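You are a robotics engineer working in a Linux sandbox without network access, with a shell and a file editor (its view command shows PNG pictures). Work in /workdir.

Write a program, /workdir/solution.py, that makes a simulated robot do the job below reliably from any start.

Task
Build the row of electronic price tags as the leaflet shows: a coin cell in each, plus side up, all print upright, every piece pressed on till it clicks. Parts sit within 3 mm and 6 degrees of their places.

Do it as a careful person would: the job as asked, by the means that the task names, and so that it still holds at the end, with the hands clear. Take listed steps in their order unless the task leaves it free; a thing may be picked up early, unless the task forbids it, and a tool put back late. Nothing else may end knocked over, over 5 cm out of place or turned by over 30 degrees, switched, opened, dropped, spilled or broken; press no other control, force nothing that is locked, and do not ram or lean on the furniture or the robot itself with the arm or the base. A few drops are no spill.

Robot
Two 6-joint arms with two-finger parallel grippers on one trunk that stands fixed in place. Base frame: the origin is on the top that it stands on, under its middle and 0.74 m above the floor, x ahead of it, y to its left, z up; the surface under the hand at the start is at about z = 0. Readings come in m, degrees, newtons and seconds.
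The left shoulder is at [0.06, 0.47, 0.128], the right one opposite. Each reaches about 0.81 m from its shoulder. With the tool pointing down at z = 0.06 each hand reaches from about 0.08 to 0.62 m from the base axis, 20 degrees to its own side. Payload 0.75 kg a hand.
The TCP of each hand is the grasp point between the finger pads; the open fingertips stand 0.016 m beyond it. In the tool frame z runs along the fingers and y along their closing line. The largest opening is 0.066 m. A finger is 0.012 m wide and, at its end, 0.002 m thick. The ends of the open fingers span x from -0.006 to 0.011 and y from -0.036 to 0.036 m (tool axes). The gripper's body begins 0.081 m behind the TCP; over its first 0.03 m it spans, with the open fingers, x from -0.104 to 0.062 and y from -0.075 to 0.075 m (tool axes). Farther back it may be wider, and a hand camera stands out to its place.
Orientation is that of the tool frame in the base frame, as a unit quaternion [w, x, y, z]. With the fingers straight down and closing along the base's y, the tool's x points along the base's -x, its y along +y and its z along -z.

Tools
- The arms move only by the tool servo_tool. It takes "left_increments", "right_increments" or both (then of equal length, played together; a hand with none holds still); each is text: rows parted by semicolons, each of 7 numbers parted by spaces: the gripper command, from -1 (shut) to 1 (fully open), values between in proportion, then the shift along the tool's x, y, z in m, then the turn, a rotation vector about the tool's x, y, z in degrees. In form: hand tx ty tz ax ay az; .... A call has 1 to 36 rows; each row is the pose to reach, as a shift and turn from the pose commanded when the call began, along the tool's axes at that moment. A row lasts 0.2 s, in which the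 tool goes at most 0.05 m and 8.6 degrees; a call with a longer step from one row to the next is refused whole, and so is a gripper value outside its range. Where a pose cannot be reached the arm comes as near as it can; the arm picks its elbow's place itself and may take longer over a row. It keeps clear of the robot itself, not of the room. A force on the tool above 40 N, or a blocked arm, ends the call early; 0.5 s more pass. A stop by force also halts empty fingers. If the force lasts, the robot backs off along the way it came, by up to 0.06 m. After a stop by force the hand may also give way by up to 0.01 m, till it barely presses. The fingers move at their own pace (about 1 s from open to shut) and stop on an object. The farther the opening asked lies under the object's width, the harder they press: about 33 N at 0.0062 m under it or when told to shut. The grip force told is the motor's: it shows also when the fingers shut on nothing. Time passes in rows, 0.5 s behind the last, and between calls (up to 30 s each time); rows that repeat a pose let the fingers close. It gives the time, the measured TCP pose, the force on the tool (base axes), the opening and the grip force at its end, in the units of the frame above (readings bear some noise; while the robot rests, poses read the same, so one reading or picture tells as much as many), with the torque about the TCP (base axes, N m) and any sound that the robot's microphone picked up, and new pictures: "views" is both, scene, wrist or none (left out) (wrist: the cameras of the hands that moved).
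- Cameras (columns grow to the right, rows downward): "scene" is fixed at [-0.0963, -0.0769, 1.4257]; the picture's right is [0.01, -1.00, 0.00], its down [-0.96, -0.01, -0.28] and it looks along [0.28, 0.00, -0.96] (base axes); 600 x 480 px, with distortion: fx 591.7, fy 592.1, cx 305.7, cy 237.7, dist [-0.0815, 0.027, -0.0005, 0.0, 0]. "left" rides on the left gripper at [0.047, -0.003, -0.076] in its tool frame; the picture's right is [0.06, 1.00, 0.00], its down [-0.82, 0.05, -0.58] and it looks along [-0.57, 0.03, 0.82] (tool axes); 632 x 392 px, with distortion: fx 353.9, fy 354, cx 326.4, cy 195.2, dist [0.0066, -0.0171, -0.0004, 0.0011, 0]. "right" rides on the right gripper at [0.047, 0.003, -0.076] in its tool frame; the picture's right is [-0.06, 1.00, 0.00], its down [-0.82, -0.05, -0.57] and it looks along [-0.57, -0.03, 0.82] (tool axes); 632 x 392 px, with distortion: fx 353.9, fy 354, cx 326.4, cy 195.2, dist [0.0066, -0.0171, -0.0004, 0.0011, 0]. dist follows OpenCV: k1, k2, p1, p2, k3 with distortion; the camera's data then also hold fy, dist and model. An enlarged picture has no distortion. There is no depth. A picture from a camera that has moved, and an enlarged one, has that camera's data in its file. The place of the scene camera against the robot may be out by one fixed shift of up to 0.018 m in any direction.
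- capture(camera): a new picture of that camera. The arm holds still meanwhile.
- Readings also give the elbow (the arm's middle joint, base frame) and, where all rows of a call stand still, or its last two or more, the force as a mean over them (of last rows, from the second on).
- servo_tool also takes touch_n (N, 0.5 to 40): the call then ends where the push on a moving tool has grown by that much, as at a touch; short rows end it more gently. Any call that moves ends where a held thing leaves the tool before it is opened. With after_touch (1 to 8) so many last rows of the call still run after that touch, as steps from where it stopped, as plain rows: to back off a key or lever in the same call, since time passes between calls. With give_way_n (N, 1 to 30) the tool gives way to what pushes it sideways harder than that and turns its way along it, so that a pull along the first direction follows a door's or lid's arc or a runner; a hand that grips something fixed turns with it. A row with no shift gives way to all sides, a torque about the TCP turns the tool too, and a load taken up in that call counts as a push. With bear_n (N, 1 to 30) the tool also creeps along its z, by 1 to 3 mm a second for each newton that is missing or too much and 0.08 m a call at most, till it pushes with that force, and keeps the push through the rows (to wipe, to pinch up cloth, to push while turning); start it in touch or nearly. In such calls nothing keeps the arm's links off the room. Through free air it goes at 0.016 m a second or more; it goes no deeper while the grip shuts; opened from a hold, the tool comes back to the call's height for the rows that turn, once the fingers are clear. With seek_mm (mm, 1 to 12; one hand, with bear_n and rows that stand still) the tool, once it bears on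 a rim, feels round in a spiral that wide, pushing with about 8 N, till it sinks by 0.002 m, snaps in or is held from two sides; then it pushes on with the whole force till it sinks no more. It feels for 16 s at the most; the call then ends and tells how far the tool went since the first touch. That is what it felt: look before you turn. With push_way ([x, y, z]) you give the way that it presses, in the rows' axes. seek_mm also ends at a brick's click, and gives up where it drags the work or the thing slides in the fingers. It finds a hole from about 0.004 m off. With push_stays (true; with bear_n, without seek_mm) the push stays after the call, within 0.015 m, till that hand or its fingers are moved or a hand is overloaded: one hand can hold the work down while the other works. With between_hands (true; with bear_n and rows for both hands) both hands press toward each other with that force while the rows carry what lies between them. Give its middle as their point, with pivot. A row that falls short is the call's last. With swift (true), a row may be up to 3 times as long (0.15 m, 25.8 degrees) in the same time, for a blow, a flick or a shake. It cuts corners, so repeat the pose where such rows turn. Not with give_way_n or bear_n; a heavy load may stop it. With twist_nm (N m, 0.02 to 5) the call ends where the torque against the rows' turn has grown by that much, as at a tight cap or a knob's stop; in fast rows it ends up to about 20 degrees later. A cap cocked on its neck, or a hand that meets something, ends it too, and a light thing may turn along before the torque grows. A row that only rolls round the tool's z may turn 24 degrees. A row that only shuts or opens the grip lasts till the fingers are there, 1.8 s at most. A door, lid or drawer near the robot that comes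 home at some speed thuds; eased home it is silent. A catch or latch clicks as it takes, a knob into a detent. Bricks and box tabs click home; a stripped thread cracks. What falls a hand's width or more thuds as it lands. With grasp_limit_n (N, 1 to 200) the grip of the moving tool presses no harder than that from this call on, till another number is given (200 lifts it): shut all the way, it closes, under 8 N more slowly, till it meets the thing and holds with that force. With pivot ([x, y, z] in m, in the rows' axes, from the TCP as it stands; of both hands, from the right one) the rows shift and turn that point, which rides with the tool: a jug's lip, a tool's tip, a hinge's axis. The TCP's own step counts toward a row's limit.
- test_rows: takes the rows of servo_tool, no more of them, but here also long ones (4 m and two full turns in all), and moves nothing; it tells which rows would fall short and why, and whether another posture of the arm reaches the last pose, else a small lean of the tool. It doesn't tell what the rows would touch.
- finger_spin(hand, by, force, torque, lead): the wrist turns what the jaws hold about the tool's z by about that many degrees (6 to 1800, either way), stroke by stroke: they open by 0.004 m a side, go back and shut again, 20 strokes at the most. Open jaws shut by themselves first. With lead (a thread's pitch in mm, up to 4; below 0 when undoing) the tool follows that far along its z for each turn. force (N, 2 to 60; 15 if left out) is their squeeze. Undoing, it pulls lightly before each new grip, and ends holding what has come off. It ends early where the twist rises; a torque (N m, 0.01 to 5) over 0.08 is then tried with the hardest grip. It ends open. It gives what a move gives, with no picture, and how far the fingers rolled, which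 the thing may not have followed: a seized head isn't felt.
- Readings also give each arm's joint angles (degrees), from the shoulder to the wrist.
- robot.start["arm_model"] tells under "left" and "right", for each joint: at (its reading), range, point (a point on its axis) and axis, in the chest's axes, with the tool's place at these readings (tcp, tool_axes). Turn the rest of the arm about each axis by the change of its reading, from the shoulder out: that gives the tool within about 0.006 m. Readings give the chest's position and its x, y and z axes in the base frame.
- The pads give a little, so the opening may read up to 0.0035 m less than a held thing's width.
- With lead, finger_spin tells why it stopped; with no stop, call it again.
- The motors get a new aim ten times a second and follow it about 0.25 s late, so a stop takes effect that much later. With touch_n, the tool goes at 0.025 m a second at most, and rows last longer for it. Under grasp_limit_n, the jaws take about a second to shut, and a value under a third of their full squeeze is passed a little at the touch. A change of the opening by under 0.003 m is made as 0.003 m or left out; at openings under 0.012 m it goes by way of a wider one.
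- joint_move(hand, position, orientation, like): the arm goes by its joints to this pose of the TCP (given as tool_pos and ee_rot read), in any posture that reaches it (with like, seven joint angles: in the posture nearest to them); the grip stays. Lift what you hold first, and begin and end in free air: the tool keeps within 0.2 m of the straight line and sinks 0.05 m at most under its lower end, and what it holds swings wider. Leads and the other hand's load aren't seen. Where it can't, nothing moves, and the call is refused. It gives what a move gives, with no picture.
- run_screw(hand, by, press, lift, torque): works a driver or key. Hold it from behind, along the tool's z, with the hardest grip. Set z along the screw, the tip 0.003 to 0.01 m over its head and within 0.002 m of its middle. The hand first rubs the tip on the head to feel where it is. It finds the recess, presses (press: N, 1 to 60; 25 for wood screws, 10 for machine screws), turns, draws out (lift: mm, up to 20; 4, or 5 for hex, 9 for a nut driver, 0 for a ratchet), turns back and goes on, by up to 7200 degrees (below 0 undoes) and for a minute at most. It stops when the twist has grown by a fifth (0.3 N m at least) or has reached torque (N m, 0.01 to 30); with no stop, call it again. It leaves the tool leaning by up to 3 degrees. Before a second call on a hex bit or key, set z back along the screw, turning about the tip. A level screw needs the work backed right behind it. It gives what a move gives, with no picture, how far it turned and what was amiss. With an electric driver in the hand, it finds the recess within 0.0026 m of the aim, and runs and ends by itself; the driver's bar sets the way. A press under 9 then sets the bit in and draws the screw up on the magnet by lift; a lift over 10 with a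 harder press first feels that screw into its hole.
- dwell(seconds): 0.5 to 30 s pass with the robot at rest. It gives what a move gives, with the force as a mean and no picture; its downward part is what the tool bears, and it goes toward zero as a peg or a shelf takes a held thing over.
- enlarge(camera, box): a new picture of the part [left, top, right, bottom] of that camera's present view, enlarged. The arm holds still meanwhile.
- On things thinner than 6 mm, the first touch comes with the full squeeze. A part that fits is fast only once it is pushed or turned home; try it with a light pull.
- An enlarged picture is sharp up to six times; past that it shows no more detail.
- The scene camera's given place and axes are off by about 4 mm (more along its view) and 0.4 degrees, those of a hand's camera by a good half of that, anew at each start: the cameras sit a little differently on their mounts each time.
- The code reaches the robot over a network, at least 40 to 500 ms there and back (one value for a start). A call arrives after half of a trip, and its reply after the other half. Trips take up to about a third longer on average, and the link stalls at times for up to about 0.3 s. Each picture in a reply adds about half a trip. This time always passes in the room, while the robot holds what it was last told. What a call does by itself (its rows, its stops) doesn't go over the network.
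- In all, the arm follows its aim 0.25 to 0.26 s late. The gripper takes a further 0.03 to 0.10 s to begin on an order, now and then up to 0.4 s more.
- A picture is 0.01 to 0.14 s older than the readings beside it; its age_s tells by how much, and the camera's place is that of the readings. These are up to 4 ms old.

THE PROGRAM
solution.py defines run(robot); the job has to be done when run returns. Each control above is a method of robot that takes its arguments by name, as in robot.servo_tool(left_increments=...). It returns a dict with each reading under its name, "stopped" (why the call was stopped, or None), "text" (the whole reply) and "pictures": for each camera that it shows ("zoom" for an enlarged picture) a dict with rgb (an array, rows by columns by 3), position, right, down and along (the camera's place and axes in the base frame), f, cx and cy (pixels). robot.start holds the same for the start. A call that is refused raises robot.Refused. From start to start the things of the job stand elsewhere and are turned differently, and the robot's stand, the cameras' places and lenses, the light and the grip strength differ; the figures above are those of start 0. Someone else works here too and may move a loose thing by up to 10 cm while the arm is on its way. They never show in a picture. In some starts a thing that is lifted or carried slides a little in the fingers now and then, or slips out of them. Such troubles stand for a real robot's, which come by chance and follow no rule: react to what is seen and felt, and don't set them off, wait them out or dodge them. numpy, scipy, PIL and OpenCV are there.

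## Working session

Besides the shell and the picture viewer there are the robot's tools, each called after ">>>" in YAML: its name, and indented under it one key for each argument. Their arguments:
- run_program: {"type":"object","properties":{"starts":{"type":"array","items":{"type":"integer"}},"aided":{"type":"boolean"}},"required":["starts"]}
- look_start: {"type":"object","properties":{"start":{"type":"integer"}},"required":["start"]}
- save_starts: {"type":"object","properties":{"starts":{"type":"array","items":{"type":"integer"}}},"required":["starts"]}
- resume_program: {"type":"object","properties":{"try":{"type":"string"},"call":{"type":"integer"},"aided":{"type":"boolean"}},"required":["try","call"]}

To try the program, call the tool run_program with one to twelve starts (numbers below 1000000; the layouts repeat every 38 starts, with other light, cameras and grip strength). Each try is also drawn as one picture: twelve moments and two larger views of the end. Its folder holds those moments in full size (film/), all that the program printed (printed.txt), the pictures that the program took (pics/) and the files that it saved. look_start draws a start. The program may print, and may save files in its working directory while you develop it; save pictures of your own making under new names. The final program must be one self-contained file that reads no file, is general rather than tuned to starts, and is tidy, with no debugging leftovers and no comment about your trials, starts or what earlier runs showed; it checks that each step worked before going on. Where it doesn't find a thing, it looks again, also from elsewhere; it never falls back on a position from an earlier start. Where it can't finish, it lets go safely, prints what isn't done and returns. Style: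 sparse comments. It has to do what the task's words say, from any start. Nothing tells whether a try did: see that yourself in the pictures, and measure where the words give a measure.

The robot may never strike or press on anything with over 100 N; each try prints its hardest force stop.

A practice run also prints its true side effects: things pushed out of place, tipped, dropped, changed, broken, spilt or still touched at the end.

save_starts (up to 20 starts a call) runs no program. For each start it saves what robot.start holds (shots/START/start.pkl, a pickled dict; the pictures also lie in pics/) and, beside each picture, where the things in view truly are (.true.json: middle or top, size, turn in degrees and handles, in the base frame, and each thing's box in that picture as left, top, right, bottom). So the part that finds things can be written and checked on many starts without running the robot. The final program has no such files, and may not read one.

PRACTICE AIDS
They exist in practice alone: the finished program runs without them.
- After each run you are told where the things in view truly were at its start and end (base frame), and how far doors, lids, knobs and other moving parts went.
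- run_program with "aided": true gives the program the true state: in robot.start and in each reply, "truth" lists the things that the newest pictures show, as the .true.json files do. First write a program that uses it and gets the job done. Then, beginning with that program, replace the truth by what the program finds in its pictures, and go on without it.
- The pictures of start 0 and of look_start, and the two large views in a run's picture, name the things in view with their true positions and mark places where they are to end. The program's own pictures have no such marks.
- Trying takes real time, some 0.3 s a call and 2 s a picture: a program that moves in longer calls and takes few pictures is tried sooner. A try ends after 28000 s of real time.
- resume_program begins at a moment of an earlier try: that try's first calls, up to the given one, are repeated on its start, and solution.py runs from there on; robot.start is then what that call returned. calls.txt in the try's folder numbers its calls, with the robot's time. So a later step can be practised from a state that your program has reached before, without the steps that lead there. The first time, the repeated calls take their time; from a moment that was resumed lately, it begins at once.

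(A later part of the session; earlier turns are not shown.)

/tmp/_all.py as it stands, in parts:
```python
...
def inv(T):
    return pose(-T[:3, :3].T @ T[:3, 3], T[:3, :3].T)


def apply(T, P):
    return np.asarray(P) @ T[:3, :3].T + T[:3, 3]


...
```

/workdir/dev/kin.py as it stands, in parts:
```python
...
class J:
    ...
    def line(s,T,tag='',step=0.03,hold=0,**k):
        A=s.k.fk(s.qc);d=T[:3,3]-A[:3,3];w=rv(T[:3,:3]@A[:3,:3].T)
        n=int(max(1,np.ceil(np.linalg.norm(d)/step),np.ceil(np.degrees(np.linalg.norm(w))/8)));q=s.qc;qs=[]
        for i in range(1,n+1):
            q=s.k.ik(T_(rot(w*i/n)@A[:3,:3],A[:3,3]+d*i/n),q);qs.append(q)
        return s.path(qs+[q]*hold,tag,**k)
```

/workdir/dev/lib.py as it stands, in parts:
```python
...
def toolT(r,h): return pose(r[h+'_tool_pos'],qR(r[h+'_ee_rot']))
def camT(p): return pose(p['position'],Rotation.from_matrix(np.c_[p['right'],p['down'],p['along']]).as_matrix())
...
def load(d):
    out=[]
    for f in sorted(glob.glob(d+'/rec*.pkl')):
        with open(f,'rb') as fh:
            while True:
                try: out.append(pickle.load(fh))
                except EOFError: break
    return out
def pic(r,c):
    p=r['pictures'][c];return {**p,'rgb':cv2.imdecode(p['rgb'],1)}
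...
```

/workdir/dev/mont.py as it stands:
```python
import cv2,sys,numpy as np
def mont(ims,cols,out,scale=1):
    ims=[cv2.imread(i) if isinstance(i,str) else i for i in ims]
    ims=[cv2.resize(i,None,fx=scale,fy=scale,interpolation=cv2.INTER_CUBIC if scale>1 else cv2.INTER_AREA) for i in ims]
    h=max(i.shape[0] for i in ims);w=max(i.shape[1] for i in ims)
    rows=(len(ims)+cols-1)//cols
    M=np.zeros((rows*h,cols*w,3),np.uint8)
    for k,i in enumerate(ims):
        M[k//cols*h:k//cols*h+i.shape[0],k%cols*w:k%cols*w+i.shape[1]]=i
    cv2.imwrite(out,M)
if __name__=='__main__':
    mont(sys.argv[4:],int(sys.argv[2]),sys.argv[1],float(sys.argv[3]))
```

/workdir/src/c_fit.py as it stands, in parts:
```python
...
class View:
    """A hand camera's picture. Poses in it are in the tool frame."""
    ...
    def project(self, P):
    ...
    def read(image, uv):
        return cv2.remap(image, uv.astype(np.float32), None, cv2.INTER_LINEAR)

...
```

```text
truly, at the start (base frame, m): tag rail middle [0.325, -0.053, 0.007], turned -87.0 degrees; coin cell middle [0.202, 0.084, 0.016], turned -104.0 degrees; coin cell middle [0.19, 0.036, 0.016], turned -104.0 degrees; coin cell middle [0.178, -0.013, 0.016], turned -104.0 degrees; coin cell middle [0.165, -0.061, 0.016], turned -104.0 degrees; end stop middle [0.168, 0.154, 0.008], turned -97.0 degrees; tag back middle [0.111, 0.312, 0.006], turned 173.0 degrees; noodle sauce tag front middle [0.241, -0.442, 0.005], turned 170.0 degrees; tag back middle [0.202, 0.409, 0.006], turned 29.0 degrees; pickled greens tag front middle [0.161, -0.267, 0.005], turned -107.0 degrees; sale flag middle [0.434, -0.059, 0.008], turned -34.0 degrees; tag back middle [0.319, 0.315, 0.006], turned 78.0 degrees; stock powder tag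 front middle [0.404, -0.232, 0.006], turned 100.0 degrees; tag back middle [0.418, 0.297, 0.006], turned -164.0 degrees; table salt tag front middle [0.268, -0.215, 0.006], turned 98.0 degrees; end stop middle [0.246, -0.32, 0.008], turned 91.0 degrees
truly, at the end (base frame, m): tag rail middle [0.325, -0.053, 0.007], turned -87.0 degrees; coin cell middle [0.202, 0.084, 0.016], turned -104.0 degrees; coin cell middle [0.19, 0.036, 0.016], turned -104.0 degrees; coin cell middle [0.178, -0.013, 0.016], turned -104.0 degrees; coin cell middle [0.165, -0.061, 0.016], turned -104.0 degrees; end stop middle [0.168, 0.154, 0.008], turned -97.0 degrees; tag back middle [0.111, 0.312, 0.006], turned 173.0 degrees; noodle sauce tag front middle [0.241, -0.442, 0.005], turned 170.0 degrees; tag back middle [0.202, 0.409, 0.006], turned 29.0 degrees; pickled greens tag front middle [0.161, -0.267, 0.005], turned -107.0 degrees; sale flag middle [0.434, -0.059, 0.008], turned -34.0 degrees; tag back middle [0.319, 0.315, 0.006], turned 78.0 degrees; stock powder tag front middle [0.404, -0.232, 0.006], turned 100.0 degrees; tag back middle [0.418, 0.297, 0.006], turned -164.0 degrees; table salt tag front middle [0.268, -0.215, 0.006], turned 98.0 degrees; end stop middle [0.246, -0.32, 0.008], turned 91.0 degrees
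left off [ 7. -0. 26.] [1. 3. 0.] [-61.  39.  57.  -0.  84.  26.] time_s: 44.6
left_tool_pos: [0.3215, 0.0106, 0.0638]
left_ee_rot: [-0.024, 0.689, 0.725, 0.007]
left_force: [1.1, -0.7, -3.6]
left_wrist_torque: [-0.01, 0.0, -0.05]
left_finger_gap: 0.066
left_grasp_f
right off [-7. -4. 13.] [ 0. -2. -0.] [ 20.   5.  75.  -0.  70. 168.] time_s: 72.2
left_tool_pos: [0.2793, 0.4487, 0.246]
left_ee_rot: [-0.005, -0.704, 0.71, 0.008]
left_force: [2.5, -1.3, 0.0]
left_wrist_torque: [-0.05, -0.07, -0.05]
left_finger_gap: 0.066
left_grasp_f
right off [ 5.  2. 18.] [-2.  2. -0.] [ 53.  21.  87.   0.  71. -40.] time_s: 90.8
left_tool_pos: [0.2789, 0.4491, 0.2456]
left_ee_rot: [-0.006, -0.705, 0.709, 0.008]
left_force: [0.9, -0.7, 0.2]
left_wrist_torque: [0.02, 0.0, -0.04]
left_finger_gap: 0.066
left_grasp_fo

start 17: the program ran to its end; ended at 97 s after 32 calls; force stops 0; side effects: none; picture: runs/009_start17/film.png
truly, at the start (base frame, m): tag rail middle [0.34, 0.0, 0.007], turned -90.0 degrees; coin cell middle [0.144, 0.11, 0.016], turned -58.0 degrees; coin cell middle [0.171, 0.068, 0.016], turned -58.0 degrees; coin cell middle [0.197, 0.025, 0.016], turned -58.0 degrees; coin cell middle [0.223, -0.017, 0.016], turned -58.0 degrees; end stop middle [0.428, 0.014, 0.008], turned 59.0 degrees; tag back middle [0.32, 0.395, 0.006], turned -110.0 degrees; noodle sauce tag front middle [0.105, -0.285, 0.005], turned -25.0 degrees; tag back middle [0.115, 0.272, 0.006], turned 157.0 degrees; pickled greens tag front middle [0.426, -0.275, 0.005], turned 13.0 degrees; sale flag middle [0.314, -0.442, 0.008], turned 92.0 degrees; tag back middle [0.416, 0.308, 0.006], turned -18.0 degrees; stock powder tag front middle [0.418, -0.169, 0.006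], turned -54.0 degrees; tag back middle [0.236, 0.238, 0.006], turned 47.0 degrees; table salt tag front middle [0.119, -0.125, 0.005], turned 154.0 degrees; end stop middle [0.197, -0.402, 0.008], turned -150.0 degrees
truly, at the end (base frame, m): tag rail middle [0.34, 0.0, 0.007], turned -90.0 degrees; coin cell middle [0.144, 0.11, 0.016], turned -58.0 degrees; coin cell middle [0.171, 0.068, 0.016], turned -58.0 degrees; coin cell middle [0.197, 0.025, 0.016], turned -58.0 degrees; coin cell middle [0.223, -0.017, 0.016], turned -58.0 degrees; end stop middle [0.428, 0.014, 0.008], turned 59.0 degrees; tag back middle [0.32, 0.395, 0.006], turned -110.0 degrees; noodle sauce tag front middle [0.105, -0.285, 0.005], turned -25.0 degrees; tag back middle [0.115, 0.272, 0.006], turned 157.0 degrees; pickled greens tag front middle [0.426, -0.275, 0.005], turned 13.0 degrees; sale flag middle [0.314, -0.442, 0.008], turned 92.0 degrees; tag back middle [0.416, 0.308, 0.006], turned -18.0 degrees; stock powder tag front middle [0.418, -0.169, 0.006], turned -54.0 degrees; tag back middle [0.236, 0.238, 0.006], turned 47.0 degrees; table salt tag front middle [0.119, -0.125, 0.005], turned 154.0 degrees; end stop middle [0.197, -0.402, 0.008], turned -150.0 degrees
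t_finger_gap: 0.0659
left_grasp_f
right off [ -6. 102.  21.] [-6. -3. 11.] [ 50.   9.  70.   0.  71. 168.] time_s: 67.4
left_tool_pos: [0.2789, 0.4496, 0.2466]
left_ee_rot: [-0.004, -0.705, 0.71, 0.007]
left_force: [0.8, -0.1, -0.7]
left_wrist_torque: [0.0, -0.01, -0.1]
left_finger_gap: 0.0659
left_grasp_f
right off [-5. 80. 22.] [-6. -3. 10.] [ 20.   5.  75.  -0.  70. 168.] time_s: 70.0
left_tool_pos: [0.2789, 0.4496, 0.2466]
left_ee_rot: [-0.004, -0.705, 0.71, 0.007]
left_force: [0.1, -0.1, -0.1]
left_wrist_torque: [-0.07, -0.01, -0.09]
left_finger_gap: 0.0659
left_gras
right off [-15.  17.   2.] [ 1. -0. 13.] [  5. -26. 111.  -0.  95.  95.] time_s: 75.4
left_tool_pos: [0.2789, 0.4497, 0.2466]
left_ee_rot: [-0.004, -0.705, 0.709, 0.007]
left_force: [-0.1, 0.0, 0.6]
left_wrist_torque: [-0.03, 0.02, -0.1]
left_finger_gap: 0.0659
left_grasp_
right off [ 42. -70.   6.] [-1.  1. 14.] [ 45.  11.  97.   0.  72. -45.] time_s: 82.4
left_tool_pos: [0.2788, 0.4498, 0.2466]
left_ee_rot: [-0.004, -0.705, 0.709, 0.007]
left_force: [0.2, 0.1, 0.1]
left_wrist_torque: [-0.02, 0.02, -0.07]
left_finger_gap: 0.0659
left_grasp_
right off [ 44. -82.   8.] [-1.  1. 13.] [ 50.  20.  93.   0.  67. -40.] time_s: 84.0
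left_tool_pos: [0.2788, 0.4498, 0.2466]
left_ee_rot: [-0.004, -0.705, 0.709, 0.007]
left_force: [0.0, 0.8, -1.2]
left_wrist_torque: [-0.01, 0.01, -0.09]
left_finger_gap: 0.0659
left_grasp
right off [ 41. -85.   2.] [-1.  1. 13.] [ 50.  23.  95.   0.  62. -40.] time_s: 85.2
left_tool_pos: [0.2788, 0.4498, 0.2466]
left_ee_rot: [-0.004, -0.705, 0.709, 0.007]
left_force: [0.2, 0.7, 0.5]
left_wrist_torque: [-0.04, -0.02, -0.03]
left_finger_gap: 0.0659
left_grasp
right off [ 47. -99.   8.] [-1.  1. 13.] [ 56.  34.  76.   0.  70. -34.] time_s: 87.3
left_tool_pos: [0.2788, 0.4498, 0.2466]
left_ee_rot: [-0.004, -0.705, 0.709, 0.007]
left_force: [0.0, -0.2, -1.0]
left_wrist_torque: [-0.04, 0.0, -0.06]
left_finger_gap: 0.0659
left_grasp
right off [  45. -100.   23.] [-2.  2. 13.] [ 56.  31.  71.   0.  78. -34.] time_s: 88.4
left_tool_pos: [0.2788, 0.4498, 0.2466]
left_ee_rot: [-0.004, -0.705, 0.709, 0.007]
left_force: [0.2, 0.9, 0.4]
left_wrist_torque: [-0.02, -0.01, -0.06]
left_finger_gap: 0.0659
left_grasp
right off [-15.  17.   2.] [ 1. -0. 13.] [  5. -26. 111.  -0.  95.  95.] time_s: 97.2
left_tool_pos: [0.2788, 0.4499, 0.2467]
left_ee_rot: [-0.004, -0.705, 0.709, 0.007]
left_force: [0.9, -0.5, -0.5]
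left_wrist_torque: [0.01, 0.0, -0.05]
left_finger_gap: 0.0659
left_grasp_

start 19: the program ran to its end; ended at 72 s after 23 calls; force stops 0; side effects: none; picture: runs/009_start19/film.png
truly, at the start (base frame, m): tag rail middle [0.455, 0.02, 0.006], turned 79.0 degrees; coin cell middle [0.241, 0.11, 0.016], turned -84.0 degrees; coin cell middle [0.246, 0.061, 0.016], turned -84.0 degrees; coin cell middle [0.252, 0.011, 0.016], turned -84.0 degrees; coin cell middle [0.257, -0.039, 0.016], turned -84.0 degrees; tag back middle [0.281, 0.21, 0.006], turned 47.0 degrees; noodle sauce tag front middle [0.342, -0.131, 0.007], turned -86.0 degrees; tag back middle [0.356, 0.368, 0.006], turned -153.0 degrees; pickled greens tag front middle [0.297, -0.466, 0.005], turned 59.0 degrees; sale flag middle [0.449, -0.373, 0.008], turned 91.0 degrees; tag back middle [0.205, 0.304, 0.006], turned -177.0 degrees; stock powder tag front middle [0.287, -0.217, 0.005], turned 19.0 degrees; tag back middle [0.467, 0.293, 0.006], turned -7.0 degrees; table salt tag front middle [0.309, -0.372, 0.005], turned -91.0 degrees; end stop middle [0.224, -0.338, 0.008], turned -38.0 degrees; cell stand middle [0.249, 0.036, 0.007], turned -84.0 degrees
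truly, at the end (base frame, m): tag rail middle [0.455, 0.02, 0.006], turned 79.0 degrees; coin cell middle [0.241, 0.11, 0.016], turned -84.0 degrees; coin cell middle [0.246, 0.061, 0.016], turned -84.0 degrees; coin cell middle [0.252, 0.011, 0.016], turned -84.0 degrees; coin cell middle [0.257, -0.039, 0.016], turned -84.0 degrees; end stop middle [0.273, 0.458, 0.008], turned -33.0 degrees; tag back middle [0.281, 0.21, 0.006], turned 47.0 degrees; noodle sauce tag front middle [0.342, -0.131, 0.007], turned -86.0 degrees; tag back middle [0.356, 0.368, 0.006], turned -153.0 degrees; pickled greens tag front middle [0.297, -0.466, 0.005], turned 59.0 degrees; sale flag middle [0.449, -0.373, 0.008], turned 91.0 degrees; tag back middle [0.205, 0.304, 0.006], turned -177.0 degrees; stock powder tag front middle [0.287, -0.217, 0.005], turned 19.0 degrees; tag back middle [0.467, 0.293, 0.006], turned -7.0 degrees; table salt tag front middle [0.309, -0.372, 0.005], turned -91.0 degrees; end stop middle [0.224, -0.338, 0.008], turned -38.0 degrees
left off [-3.  3. 15.] [-0. -2.  0.] [ -20.    5.   75.    0.   70. -168.] time_s: 25.2
left_tool_pos: [0.5145, 0.302, 0.2851]
left_ee_rot: [0.016, 0.932, -0.269, 0.243]
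left_force: [8.5, -5.0, 4.2]
left_wrist_torque: [-0.09, -0.03, 0.04]
left_finger_gap: 0.0659
left_grasp_f
right off [ 4. 61. 19.] [-5. -3.  9.] [ 80. -35. 112.   0.  72. 168.] time_s: 43.9
left_tool_pos: [0.2805, 0.4497, 0.2462]
left_ee_rot: [-0.004, -0.706, 0.708, 0.005]
left_force: [-0.1, 0.6, -0.1]
left_wrist_torque: [0.03, 0.04, -0.08]
left_finger_gap: 0.0659
left_grasp
right off [-8. 86. 20.] [-5. -3.  9.] [ 50.   9.  70.   0.  71. 168.] time_s: 47.7
left_tool_pos: [0.2806, 0.4497, 0.2462]
left_ee_rot: [-0.004, -0.706, 0.708, 0.005]
left_force: [-0.1, 1.2, -0.4]
left_wrist_torque: [0.01, 0.01, -0.07]
left_finger_gap: 0.0659
left_grasp
right off [-9. 69. 19.] [-5. -3.  9.] [ 20.   5.  75.  -0.  70. 168.] time_s: 50.3
left_tool_pos: [0.2806, 0.4496, 0.2463]
left_ee_rot: [-0.004, -0.706, 0.708, 0.005]
left_force: [0.3, 1.6, -0.8]
left_wrist_torque: [-0.04, 0.07, -0.03]
left_finger_gap: 0.0659
left_grasp
right off [-14.  13.   1.] [ 1. -0. 11.] [  5. -26. 111.  -0.  95.  95.] time_s: 55.7
left_tool_pos: [0.2806, 0.4496, 0.2463]
left_ee_rot: [-0.004, -0.706, 0.708, 0.005]
left_force: [0.2, 1.3, 0.1]
left_wrist_torque: [-0.02, 0.07, -0.05]
left_finger_gap: 0.0659
left_grasp_
right off [ 39. -69.   8.] [-1.  1. 12.] [ 41.  25.  76.   0.  79. -38.] time_s: 63.1
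left_tool_pos: [0.2807, 0.4495, 0.2463]
left_ee_rot: [-0.004, -0.706, 0.708, 0.005]
left_force: [0.8, -0.2, -0.2]
left_wrist_torque: [0.01, 0.0, -0.05]
left_finger_gap: 0.0659
left_grasp_
right off [ 38. -70.   8.] [-1.  1. 12.] [ 41.  25.  76.   0.  79. -38.] time_s: 64.1
left_tool_pos: [0.2807, 0.4495, 0.2463]
left_ee_rot: [-0.004, -0.706, 0.708, 0.005]
left_force: [-0.7, 0.1, 0.1]
left_mean force: [0.01, 0.14, 0.05]
left_wrist_torque: [0.02, 0.0, -0.07]

right off [-13.  13.   2.] [ 1. -0. 10.] [  5. -26. 111.  -0.  95.  95.] time_s: 71.7
left_tool_pos: [0.2807, 0.4494, 0.2464]
left_ee_rot: [-0.004, -0.706, 0.708, 0.005]
left_force: [0.2, 0.2, 0.8]
left_wrist_torque: [0.0, -0.04, -0.02]
left_finger_gap: 0.0659
left_grasp_f

start 25: the program ran to its end; ended at 93 s after 31 calls; force stops 0; side effects: none; picture: runs/009_start25/film.png
truly, at the start (base frame, m): tag rail middle [0.361, 0.134, 0.007], turned -96.0 degrees; coin cell middle [0.249, 0.071, 0.016], turned -98.0 degrees; coin cell middle [0.242, 0.022, 0.016], turned -98.0 degrees; end stop middle [0.475, -0.028, 0.008], turned 121.0 degrees; tag back middle [0.279, 0.416, 0.006], turned -153.0 degrees; noodle sauce tag front middle [0.269, -0.362, 0.005], turned 109.0 degrees; tag back middle [0.252, 0.34, 0.006], turned -171.0 degrees; pickled greens tag front middle [0.085, -0.193, 0.005], turned 6.0 degrees; sale flag middle [0.48, -0.125, 0.008], turned 158.0 degrees; tag back middle [0.47, 0.305, 0.006], turned -52.0 degrees; stock powder tag front middle [0.409, -0.342, 0.005], turned 1.0 degrees; tag back middle [0.227, 0.223, 0.006], turned -40.0 degrees; table salt tag front middle [0.41, -0.197, 0.008], turned -114.0 degrees; end stop middle [0.456, -0.293, 0.008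], turned -95.0 degrees; rubber mat middle [0.379, -0.016, 0.002], turned -91.0 degrees; cell stand middle [0.238, -0.003, 0.007], turned -98.0 degrees
truly, at the end (base frame, m): tag rail middle [0.361, 0.134, 0.007], turned -96.0 degrees; coin cell middle [0.249, 0.071, 0.016], turned -98.0 degrees; coin cell middle [0.242, 0.022, 0.016], turned -98.0 degrees; coin cell middle [0.235, -0.028, 0.016], turned -98.0 degrees; coin cell middle [0.228, -0.077, 0.016], turned -98.0 degrees; end stop middle [0.475, -0.028, 0.008], turned 121.0 degrees; tag back middle [0.279, 0.416, 0.006], turned -153.0 degrees; noodle sauce tag front middle [0.269, -0.362, 0.005], turned 109.0 degrees; tag back middle [0.252, 0.34, 0.006], turned -171.0 degrees; pickled greens tag front middle [0.085, -0.193, 0.005], turned 6.0 degrees; sale flag middle [0.48, -0.125, 0.008], turned 158.0 degrees; tag back middle [0.47, 0.305, 0.006], turned -52.0 degrees; stock powder tag front middle [0.409, -0.342, 0.005], turned 1.0 degrees; tag back middle [0.227, 0.223, 0.006], turned -40.0 degrees; table salt tag front middle [0.41, -0.197, 0.008], turned -114.0 degrees; end stop middle [0.456, -0.293, 0.008], turned -95.0 degrees
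t_finger_gap: 0.066
left_grasp
right off [ 6. 64. 18.] [-5. -2. 10.] [ 80. -35. 112.   0.  72. 168.] time_s: 59.8
left_tool_pos: [0.2797, 0.4491, 0.245]
left_ee_rot: [-0.008, -0.706, 0.708, 0.008]
left_force: [-1.3, -1.0, -2.0]
left_wrist_torque: [0.03, -0.07, 0.1]
left_finger_gap: 0.066
left_grasp_f
right off [-7. 90. 19.] [-5. -3. 10.] [ 50.   9.  70.   0.  71. 168.] time_s: 63.4
left_tool_pos: [0.2797, 0.4503, 0.2452]
left_ee_rot: [-0.005, -0.706, 0.708, 0.009]
left_force: [-1.3, 0.5, -1.2]
left_wrist_torque: [-0.04, 0.08, -0.09]
left_finger_gap: 0.066
left_grasp
right off [-11.  71.  20.] [-5. -3. 10.] [ 20.   5.  75.  -0.  70. 168.] time_s: 65.9
left_tool_pos: [0.2798, 0.4502, 0.2453]
left_ee_rot: [-0.005, -0.706, 0.708, 0.009]
left_force: [-0.6, 1.7, -0.3]
left_wrist_torque: [-0.04, 0.05, -0.06]
left_finger_gap: 0.066
left_grasp
right off [-15.  12.   1.] [ 1. -0. 12.] [  5. -26. 111.  -0.  95.  95.] time_s: 71.1
left_tool_pos: [0.2801, 0.4501, 0.2452]
left_ee_rot: [-0.005, -0.706, 0.708, 0.009]
left_force: [2.2, 0.8, 0.5]
left_wrist_torque: [-0.03, 0.11, -0.07]
left_finger_gap: 0.066
left_grasp_f
right off [ 32. -95.  10.] [-1.  1. 13.] [ 56.  32.  65.   0.  84. -28.] time_s: 79.7
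left_tool_pos: [0.28, 0.45, 0.2449]
left_ee_rot: [-0.005, -0.706, 0.708, 0.009]
left_force: [0.6, 0.6, 0.8]
left_wrist_torque: [-0.01, 0.04, -0.03]
left_finger_gap: 0.066
left_grasp_force
right off [  32. -106.   11.] [-1.  1. 12.] [ 59.  44.  52.   0.  84. -25.] time_s: 81.1
left_tool_pos: [0.28, 0.45, 0.2449]
left_ee_rot: [-0.005, -0.706, 0.708, 0.009]
left_force: [1.5, 1.4, -0.2]
left_wrist_torque: [-0.01, 0.08, -0.07]
left_finger_gap: 0.066
left_grasp_forc
right off [  34. -105.   24.] [-2.  2. 12.] [ 59.  46.  55.   0.  79. -25.] time_s: 82.2
left_tool_pos: [0.28, 0.45, 0.2449]
left_ee_rot: [-0.005, -0.706, 0.708, 0.009]
left_force: [1.0, 0.3, 0.3]
left_wrist_torque: [-0.02, 0.08, -0.05]
left_finger_gap: 0.066
left_grasp_force
right off [  32. -106.   13.] [-1.  2. 12.] [ 59.  44.  49.   0.  87. -25.] time_s: 83.4
left_tool_pos: [0.2799, 0.45, 0.2449]
left_ee_rot: [-0.005, -0.706, 0.708, 0.009]
left_force: [0.3, 0.7, 0.5]
left_wrist_torque: [-0.02, 0.07, -0.06]
left_finger_gap: 0.066
left_grasp_for
right off [-13.  13.   4.] [ 1. -0. 11.] [  5. -26. 111.  -0.  95.  95.] time_s: 92.8
left_tool_pos: [0.2799, 0.4499, 0.2448]
left_ee_rot: [-0.005, -0.706, 0.708, 0.009]
left_force: [0.8, 0.4, 0.3]
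left_wrist_torque: [0.0, 0.04, -0.1]
left_finger_gap: 0.066
left_grasp_forc

start 31: the program ran to its end; ended at 95 s after 31 calls; force stops 0; side effects: none; picture: runs/009_start31/film.png
truly, at the start (base frame, m): tag rail middle [0.348, -0.083, 0.007], turned 92.0 degrees; coin cell middle [0.273, 0.027, 0.016], turned -90.0 degrees; coin cell middle [0.273, -0.023, 0.016], turned -90.0 degrees; coin cell middle [0.273, -0.073, 0.016], turned -90.0 degrees; coin cell middle [0.273, -0.123, 0.016], turned -90.0 degrees; end stop middle [0.216, -0.038, 0.008], turned 103.0 degrees; tag back middle [0.298, 0.466, 0.006], turned -52.0 degrees; noodle sauce tag front middle [0.183, -0.109, 0.005], turned 30.0 degrees; tag back middle [0.119, 0.146, 0.006], turned 6.0 degrees; pickled greens tag front middle [0.234, -0.216, 0.005], turned 170.0 degrees; sale flag middle [0.539, -0.074, 0.008], turned -165.0 degrees; tag back middle [0.4, 0.277, 0.006], turned 4.0 degrees; stock powder tag front middle [0.241, -0.361, 0.005], turned 72.0 degrees; table salt tag front middle [0.39, -0.418, 0.005], turned -141.0 degrees; end stop middle [0.167, -0.372, 0.008], turned 135.0 degrees; cell stand middle [0.273, -0.048, 0.007], turned -90.0 degrees
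truly, at the end (base frame, m): tag rail middle [0.348, -0.083, 0.007], turned 92.0 degrees; coin cell middle [0.273, 0.027, 0.016], turned -90.0 degrees; coin cell middle [0.273, -0.023, 0.016], turned -90.0 degrees; coin cell middle [0.273, -0.073, 0.016], turned -90.0 degrees; coin cell middle [0.273, -0.123, 0.016], turned -90.0 degrees; end stop middle [0.216, -0.038, 0.008], turned 103.0 degrees; tag back middle [0.298, 0.466, 0.006], turned -52.0 degrees; noodle sauce tag front middle [0.183, -0.109, 0.005], turned 30.0 degrees; tag back middle [0.119, 0.146, 0.006], turned 6.0 degrees; pickled greens tag front middle [0.234, -0.216, 0.005], turned 170.0 degrees; sale flag middle [0.539, -0.074, 0.008], turned -165.0 degrees; tag back middle [0.4, 0.277, 0.006], turned 4.0 degrees; stock powder tag front middle [0.241, -0.361, 0.005], turned 72.0 degrees; tag back middle [0.295, 0.363, 0.006], turned -59.0 degrees; table salt tag front middle [0.39, -0.418, 0.005], turned -141.0 degrees; end stop middle [0.167, -0.372, 0.008], turned 135.0 degrees
left off [-4.  2. 15.] [-0. -2.  0.] [ -20.    5.   75.    0.   70. -168.] time_s: 24.2
left_tool_pos: [0.5139, 0.3041, 0.2851]
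left_ee_rot: [0.017, 0.932, -0.268, 0.243]
left_force: [5.4, -1.6, 0.3]
left_wrist_torque: [-0.08, -0.07, 0.03]
left_finger_gap: 0.0659
left_grasp_
right off [ 5.  2. 18.] [-2.  2. -0.] [ 49.  12.  97.  -0.  70. -43.] time_s: 87.3
left_tool_pos: [0.2795, 0.4496, 0.2458]
left_ee_rot: [-0.004, -0.705, 0.709, 0.006]
left_force: [0.4, -0.3, -0.3]
left_wrist_torque: [0.0, -0.02, -0.05]
left_finger_gap: 0.0659
left_grasp

start 34: the program ran to its end; ended at 56 s after 22 calls; force stops 0; side effects: none; picture: runs/009_start34/film.png
truly, at the start (base frame, m): tag rail middle [0.435, 0.087, 0.004], turned -91.0 degrees; coin cell middle [0.232, 0.084, 0.016], turned -91.0 degrees; coin cell middle [0.232, 0.034, 0.016], turned -91.0 degrees; coin cell middle [0.231, -0.016, 0.016], turned -91.0 degrees; coin cell middle [0.23, -0.066, 0.016], turned -91.0 degrees; end stop middle [0.141, 0.09, 0.008], turned 87.0 degrees; tag back middle [0.367, 0.4, 0.006], turned 95.0 degrees; noodle sauce tag front middle [0.033, -0.216, 0.005], turned -107.0 degrees; tag back middle [0.262, 0.417, 0.006], turned 65.0 degrees; pickled greens tag front middle [0.121, -0.06, 0.005], turned -171.0 degrees; sale flag middle [0.129, -0.187, 0.008], turned 47.0 degrees; tag back middle [0.261, 0.279, 0.006], turned -17.0 degrees; stock powder tag front middle [0.313, -0.198, 0.008], turned 127.0 degrees; tag back middle [0.212, 0.194, 0.006], turned 125.0 degrees; table salt tag front middle [0.291, -0.346, 0.005], turned -110.0 degrees; end stop middle [0.433, -0.352, 0.008], turned -114.0 degrees
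truly, at the end (base frame, m): tag rail middle [0.435, 0.087, 0.004], turned -91.0 degrees; coin cell middle [0.232, 0.084, 0.016], turned -91.0 degrees; coin cell middle [0.232, 0.034, 0.016], turned -91.0 degrees; coin cell middle [0.231, -0.016, 0.016], turned -91.0 degrees; coin cell middle [0.23, -0.066, 0.016], turned -91.0 degrees; end stop middle [0.141, 0.09, 0.008], turned 87.0 degrees; tag back middle [0.367, 0.4, 0.006], turned 95.0 degrees; noodle sauce tag front middle [0.033, -0.216, 0.005], turned -107.0 degrees; tag back middle [0.262, 0.417, 0.006], turned 65.0 degrees; pickled greens tag front middle [0.121, -0.06, 0.005], turned -171.0 degrees; sale flag middle [0.129, -0.187, 0.008], turned 47.0 degrees; tag back middle [0.261, 0.279, 0.006], turned -17.0 degrees; stock powder tag front middle [0.313, -0.198, 0.008], turned 127.0 degrees; tag back middle [0.212, 0.194, 0.006], turned 125.0 degrees; table salt tag front middle [0.291, -0.346, 0.005], turned -110.0 degrees; end stop middle [0.433, -0.352, 0.008], turned -114.0 degrees
left off [-4.  5. 15.] [-0. -2.  0.] [ -20.    5.   75.    0.   70. -168.] time_s: 24.2
left_tool_pos: [0.513, 0.3009, 0.2849]
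left_ee_rot: [0.017, 0.931, -0.27, 0.245]
left_force: [9.3, -3.6, 4.5]
left_wrist_torque: [0.03, 0.13, 0.01]
left_finger_gap: 0.066
left_grasp_force
right off [ 5. 66. 21.] [-6. -3. 11.] [ 80. -35. 112.   0.  73. 168.] time_s: 42.5
left_tool_pos: [0.2806, 0.4484, 0.2466]
left_ee_rot: [-0.005, -0.707, 0.708, 0.006]
left_force: [0.1, -0.1, -0.5]
left_wrist_torque: [0.02, 0.03, 0.06]
left_finger_gap: 0.066
left_grasp_f
right off [-6. 91. 19.] [-5. -2. 10.] [ 50.   9.  70.   0.  71. 168.] time_s: 46.2
left_tool_pos: [0.2806, 0.4484, 0.2466]
left_ee_rot: [-0.005, -0.707, 0.708, 0.006]
left_force: [-0.5, 0.4, -1.2]
left_wrist_torque: [0.05, 0.01, 0.02]
left_finger_gap: 0.066
left_grasp_f
right off [-9. 73. 20.] [-5. -3. 10.] [ 20.   5.  75.  -0.  70. 168.] time_s: 49.0
left_tool_pos: [0.2807, 0.4484, 0.2466]
left_ee_rot: [-0.005, -0.707, 0.708, 0.006]
left_force: [0.4, -0.3, -0.7]
left_wrist_torque: [0.03, -0.02, 0.04]
left_finger_gap: 0.066
left_grasp_
right off [-12.  16.   3.] [ 0. -0. 12.] [  5. -26. 111.  -0.  95.  95.] time_s: 54.3
left_tool_pos: [0.2807, 0.4485, 0.2467]
left_ee_rot: [-0.005, -0.707, 0.708, 0.006]
left_force: [0.3, -0.7, -0.4]
left_wrist_torque: [0.04, 0.03, 0.02]
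left_finger_gap: 0.066
left_grasp_f
right off [-12.  15.   4.] [ 0. -0. 12.] [  5. -26. 111.  -0.  95.  95.] time_s: 55.2
left_tool_pos: [0.2807, 0.4485, 0.2467]
left_ee_rot: [-0.005, -0.707, 0.708, 0.006]
left_force: [-0.6, -0.4, -0.1]
left_mean force: [-0.1, -0.3, -0.16]
left_wrist_torque: [0.05, 0.01, 0.0
right off [-13.  15.   4.] [ 0. -0. 12.] [  5. -26. 111.  -0.  95.  95.] time_s: 56.0
left_tool_pos: [0.2807, 0.4485, 0.2467]
left_ee_rot: [-0.005, -0.707, 0.708, 0.006]
left_force: [-0.5, 0.4, 0.1]
left_mean force: [0.08, -0.13, -0.28]
left_wrist_torque: [0.04, -0.02, 0.0
```

```bash
cd /workdir; cat > dev/t2.py <<'E'
from lib import *
for s in (3,0):
  L=load('runs/009_start%d'%s)
  for n,k,r in L:
    if 'right_increments' in k:
        extra=[l for l in r['text'].split('\n') if not l.startswith(('left_','right_','chest','time'))]
        print(s,r['time_s'],len(k['right_increments'].split(';')),r['right_joint angles'],r['stopped'],[e[:220] for e in extra if 'allow' not in e])
E
python3 dev/t2.py | head -22
```

```text
3 3.6 1 [22.1, -2.2, 0.0, 85.2, -0.1, 98.5, 21.9] None []
3 40.9 25 [0.0, -22.8, 0.0, 105.1, 0.2, 69.4, 167.3] None []
3 43.2 6 [30.8, -23.4, 0.0, 105.5, -0.5, 69.0, 168.8] None []
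3 45.5 6 [57.8, -23.4, 0.0, 106.0, -0.2, 68.7, 167.8] None []
3 47.5 6 [68.8, -28.0, 0.0, 109.5, 0.0, 69.7, 168.2] stopped in row 5 (right hand): the arm was blocked (upper arm on something outside); the commanded pose is now the measured one ['the right upper arm leant on something, up to 29 N', 'stops so far: 1', 'stopped in row 5 (right hand): the arm was blocked (upper arm on something outside); the commanded pose is now the measured one']
3 51.6 15 [40.9, 16.5, 0.0, 61.3, -1.5, 73.7, 170.5] None ['the right upper arm leant on something, up to 5 N', 'stops so far: 1']
3 54.7 9 [12.7, 10.6, 0.0, 70.2, -2.3, 71.3, 171.8] None ['stops so far: 1']
3 60.4 23 [2.2, -23.1, 0.0, 109.6, 0.0, 94.4, 103.9] None ['stops so far: 1']
3 61.5 1 [2.2, -23.1, 0.0, 109.6, 0.1, 94.4, 103.9] None ['stops so far: 1']
0 3.1 1 [48.9, -3.6, 0.0, 73.8, 0.3, 110.8, 48.8] None []
0 58.7 25 [0.0, -22.9, 0.0, 105.0, -0.1, 69.4, 167.5] None []
0 60.5 6 [30.1, -23.2, 0.0, 105.5, -0.4, 68.7, 168.5] None []
0 62.3 6 [58.0, -23.1, 0.0, 105.5, -0.2, 68.8, 168.3] None []
0 64.2 6 [79.6, -34.4, 0.0, 112.6, 0.1, 72.5, 168.2] None []
0 67.8 15 [50.3, 9.3, 0.0, 71.2, -0.1, 71.0, 167.8] None []
0 70.2 9 [20.4, 6.2, 0.0, 75.8, -0.2, 69.9, 168.1] None []
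0 75.5 23 [5.5, -25.3, 0.0, 111.3, 0.2, 94.8, 95.4] None []
0 82.7 32 [36.1, 9.9, 0.0, 99.6, 0.0, 71.7, -51.4] None []
0 84.1 4 [41.3, 19.1, 0.0, 96.3, -0.1, 66.2, -46.8] None []
0 85.1 2 [41.3, 21.6, 0.0, 97.9, -0.1, 61.2, -46.7] None []
0 86.9 6 [48.2, 31.6, 0.0, 82.2, -0.1, 67.7, -39.9] None []
0 88.1 2 [48.2, 29.9, 0.0, 77.5, -0.1, 75.4, -39.9] None []
```

```bash
cd /workdir; cat >> dev/lib.py <<'E'
def views(d):
    out=[]
    for n,k,r in load(d):
        if r and n!='start':
            for h in('left','right'):
                if h in r.get('pictures',{}):
                    p=pic(r,h);Tt=toolT(r,h);v=View(p,inv(Tt)@camT(p),r[h+'_finger_gap']);v.T=Tt;v.hand=h;v.r=r;out.append(v)
    return out
E
cat > dev/t3.py <<'E'
from lib import *
ims=[]
X,Y=np.meshgrid(np.arange(.75,-.15,-.002),np.arange(.7,-.8,-.002),indexing='ij')
for s in (3,5,12,17,31,2):
    best=np.zeros(X.shape);im=np.zeros(X.shape+(3,),'u1');cnt=np.zeros(X.shape)
    for v in views('runs/009_start%d'%s):
        if v.T[2,3]<.2:continue
        uv=v.project(apply(inv(v.T),np.stack([X,Y,X*0],-1)));w=v.read(v.clear,uv)
        m=(w>best)&(w>5);im[m]=v.read(v.rgb,uv)[m][:,::-1];best[m]=w[m]
    for y in(-.6,-.7): cv2.line(im,(int((.7-y)/.002),0),(int((.7-y)/.002),450),(0,255,255))
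    for x in(.5,.6,0): cv2.line(im,(0,int((.75-x)/.002)),(750,int((.75-x)/.002)),(0,255,255))
    ims.append(im)
mont(ims,2,'dev/m.png')
E
python3 dev/t3.py
```

```text
(no output)
```

View /workdir/dev/m.png

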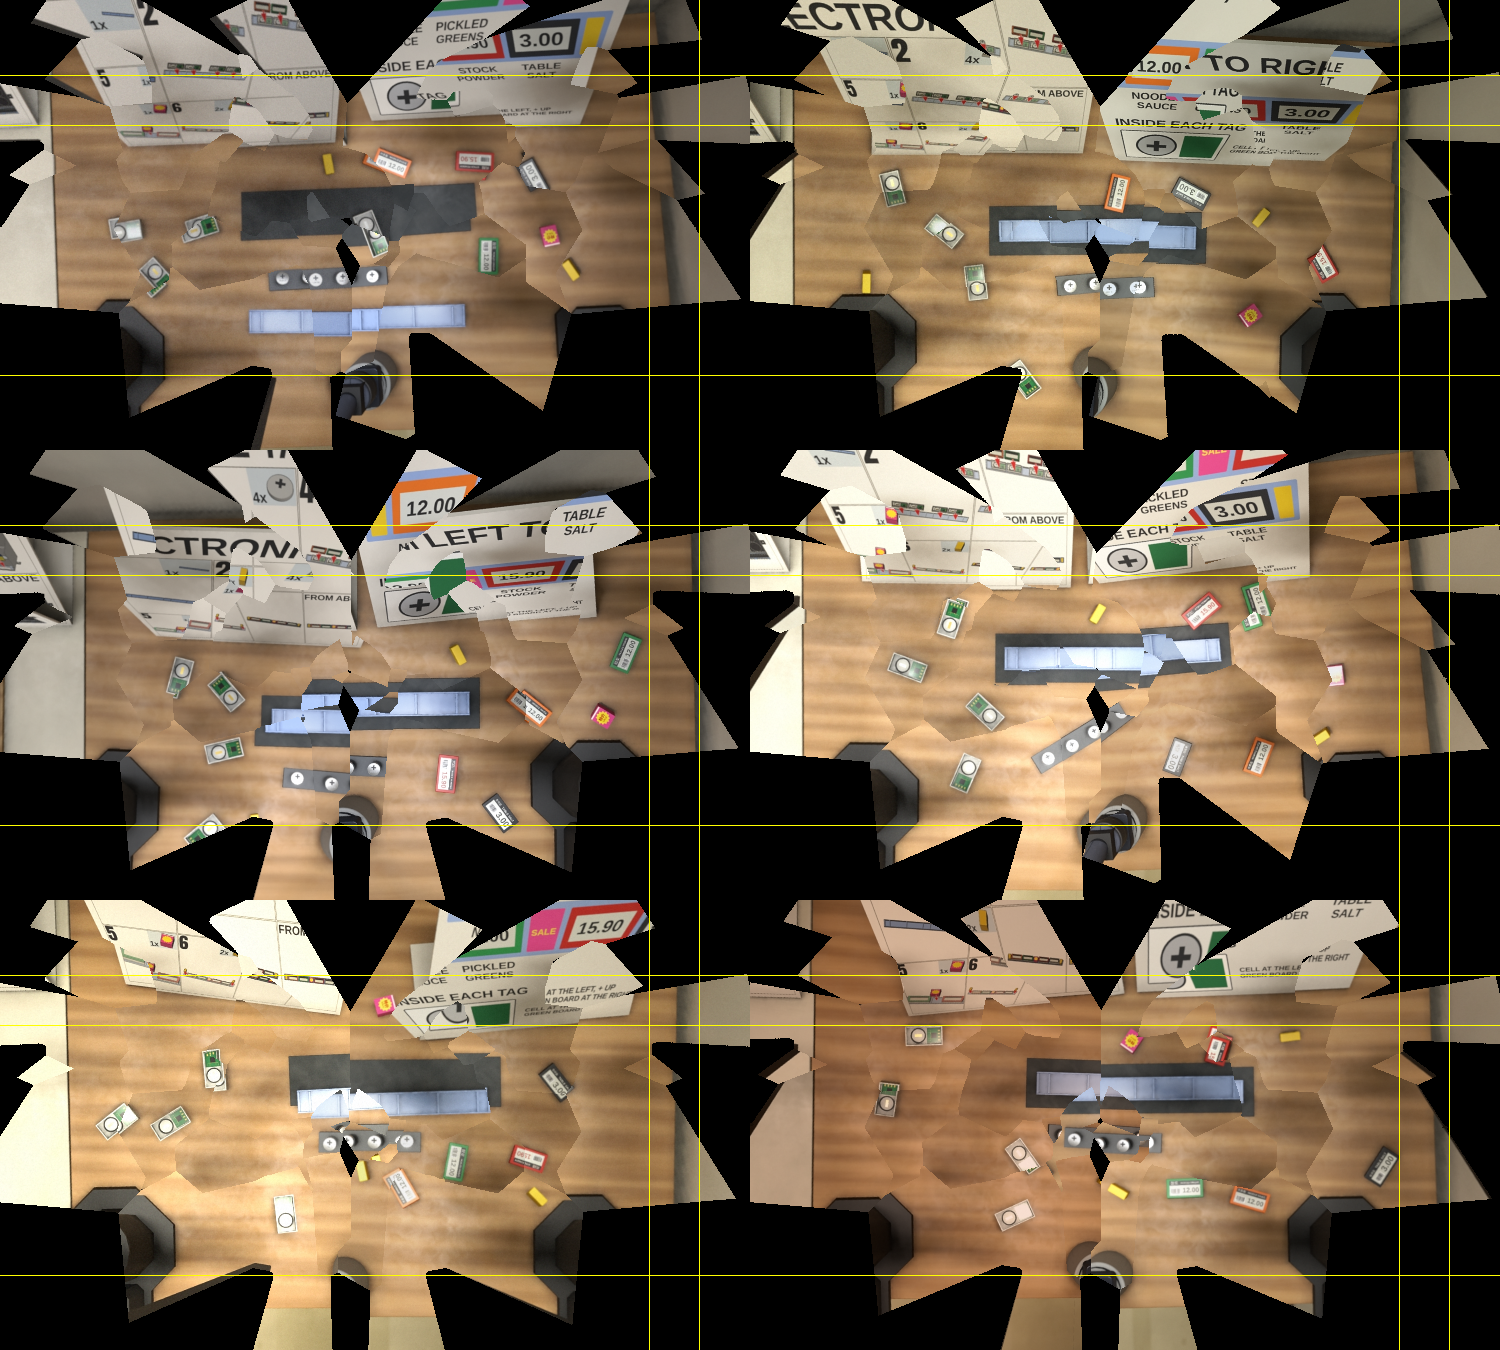

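```bash
cd /workdir; ls; ls src dev runs; wc -l src/*.py dev/*.py; cat src/a_base.py
```

```text
dev
pics
runs
shots
solution.py
src
start0
dev:
a2.py
a3.py
a4.py
e1.py
e2.py
e3.py
e4.py
karm.py
kin.py
lib.py
m.png
m2.png
mont.py
rec.py
rect.py
t1.py
t2.py
t3.py
tab.py
tab2.py
xlib.py

runs:
004_start1
005_start1
006_start1
007_start1
008_start1
009_start0
009_start12
009_start13
009_start17
009_start19
009_start2
009_start25
009_start3
009_start31
009_start34
009_start5
009_start9

src:
a_base.py
b_models.py
c_fit.py
   73 src/a_base.py
  115 src/b_models.py
  176 src/c_fit.py
   14 dev/a2.py
   13 dev/a3.py
   27 dev/a4.py
   22 dev/e1.py
   12 dev/e2.py
   20 dev/e3.py
   49 dev/e4.py
   38 dev/karm.py
   57 dev/kin.py
   38 dev/lib.py
   12 dev/mont.py
   23 dev/rec.py
   23 dev/rect.py
   14 dev/t1.py
    7 dev/t2.py
   13 dev/t3.py
   10 dev/tab.py
   22 dev/tab2.py
   32 dev/xlib.py
  810 total
"""Builds the row of electronic price tags with two arms and their hand cameras."""
import cv2
import numpy as np
from scipy import ndimage
from scipy.spatial.transform import Rotation

MM = 0.001
DEG = np.pi / 180
EX, EY, EZ = np.eye(3)
RNG = np.random.default_rng(0)


# ---------------------------------------------------------------- poses

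def rot(v):
    return Rotation.from_rotvec(v).as_matrix()


def rotvec(R):
    return Rotation.from_matrix(R[:3, :3]).as_rotvec()


def pose(p=(0, 0, 0), R=None):
    T = np.eye(4)
    T[:3, 3] = p
    if R is not None:
        T[:3, :3] = R
    return T


def flat(x, y, z=0.0, yaw=0.0):
    return pose((x, y, z), rot(EZ * yaw))


def inv(T):
    return pose(-T[:3, :3].T @ T[:3, 3], T[:3, :3].T)


def apply(T, P):
    return np.asarray(P) @ T[:3, :3].T + T[:3, 3]


def twist(x):
    return pose(x[:3], rot(x[3:]))


def offset(A, B):
    """Shift and turn from A to B in A's axes."""
    D = inv(A) @ B
    return np.r_[D[:3, 3], rotvec(D)]


def raised(T, dz):
    return pose(EZ * dz) @ T


def yaw_of(T):
    return np.arctan2(T[1, 0], T[0, 0])


def tilt_of(T):
    return np.arccos(np.clip(T[2, 2], -1, 1))


def wrap(a):
    return (a + np.pi) % (2 * np.pi) - np.pi


def spread(xy, z, tilt, yaw):
    return np.array([xy * MM, xy * MM, z * MM, tilt * DEG, tilt * DEG, yaw * DEG])


norm = np.linalg.norm
```

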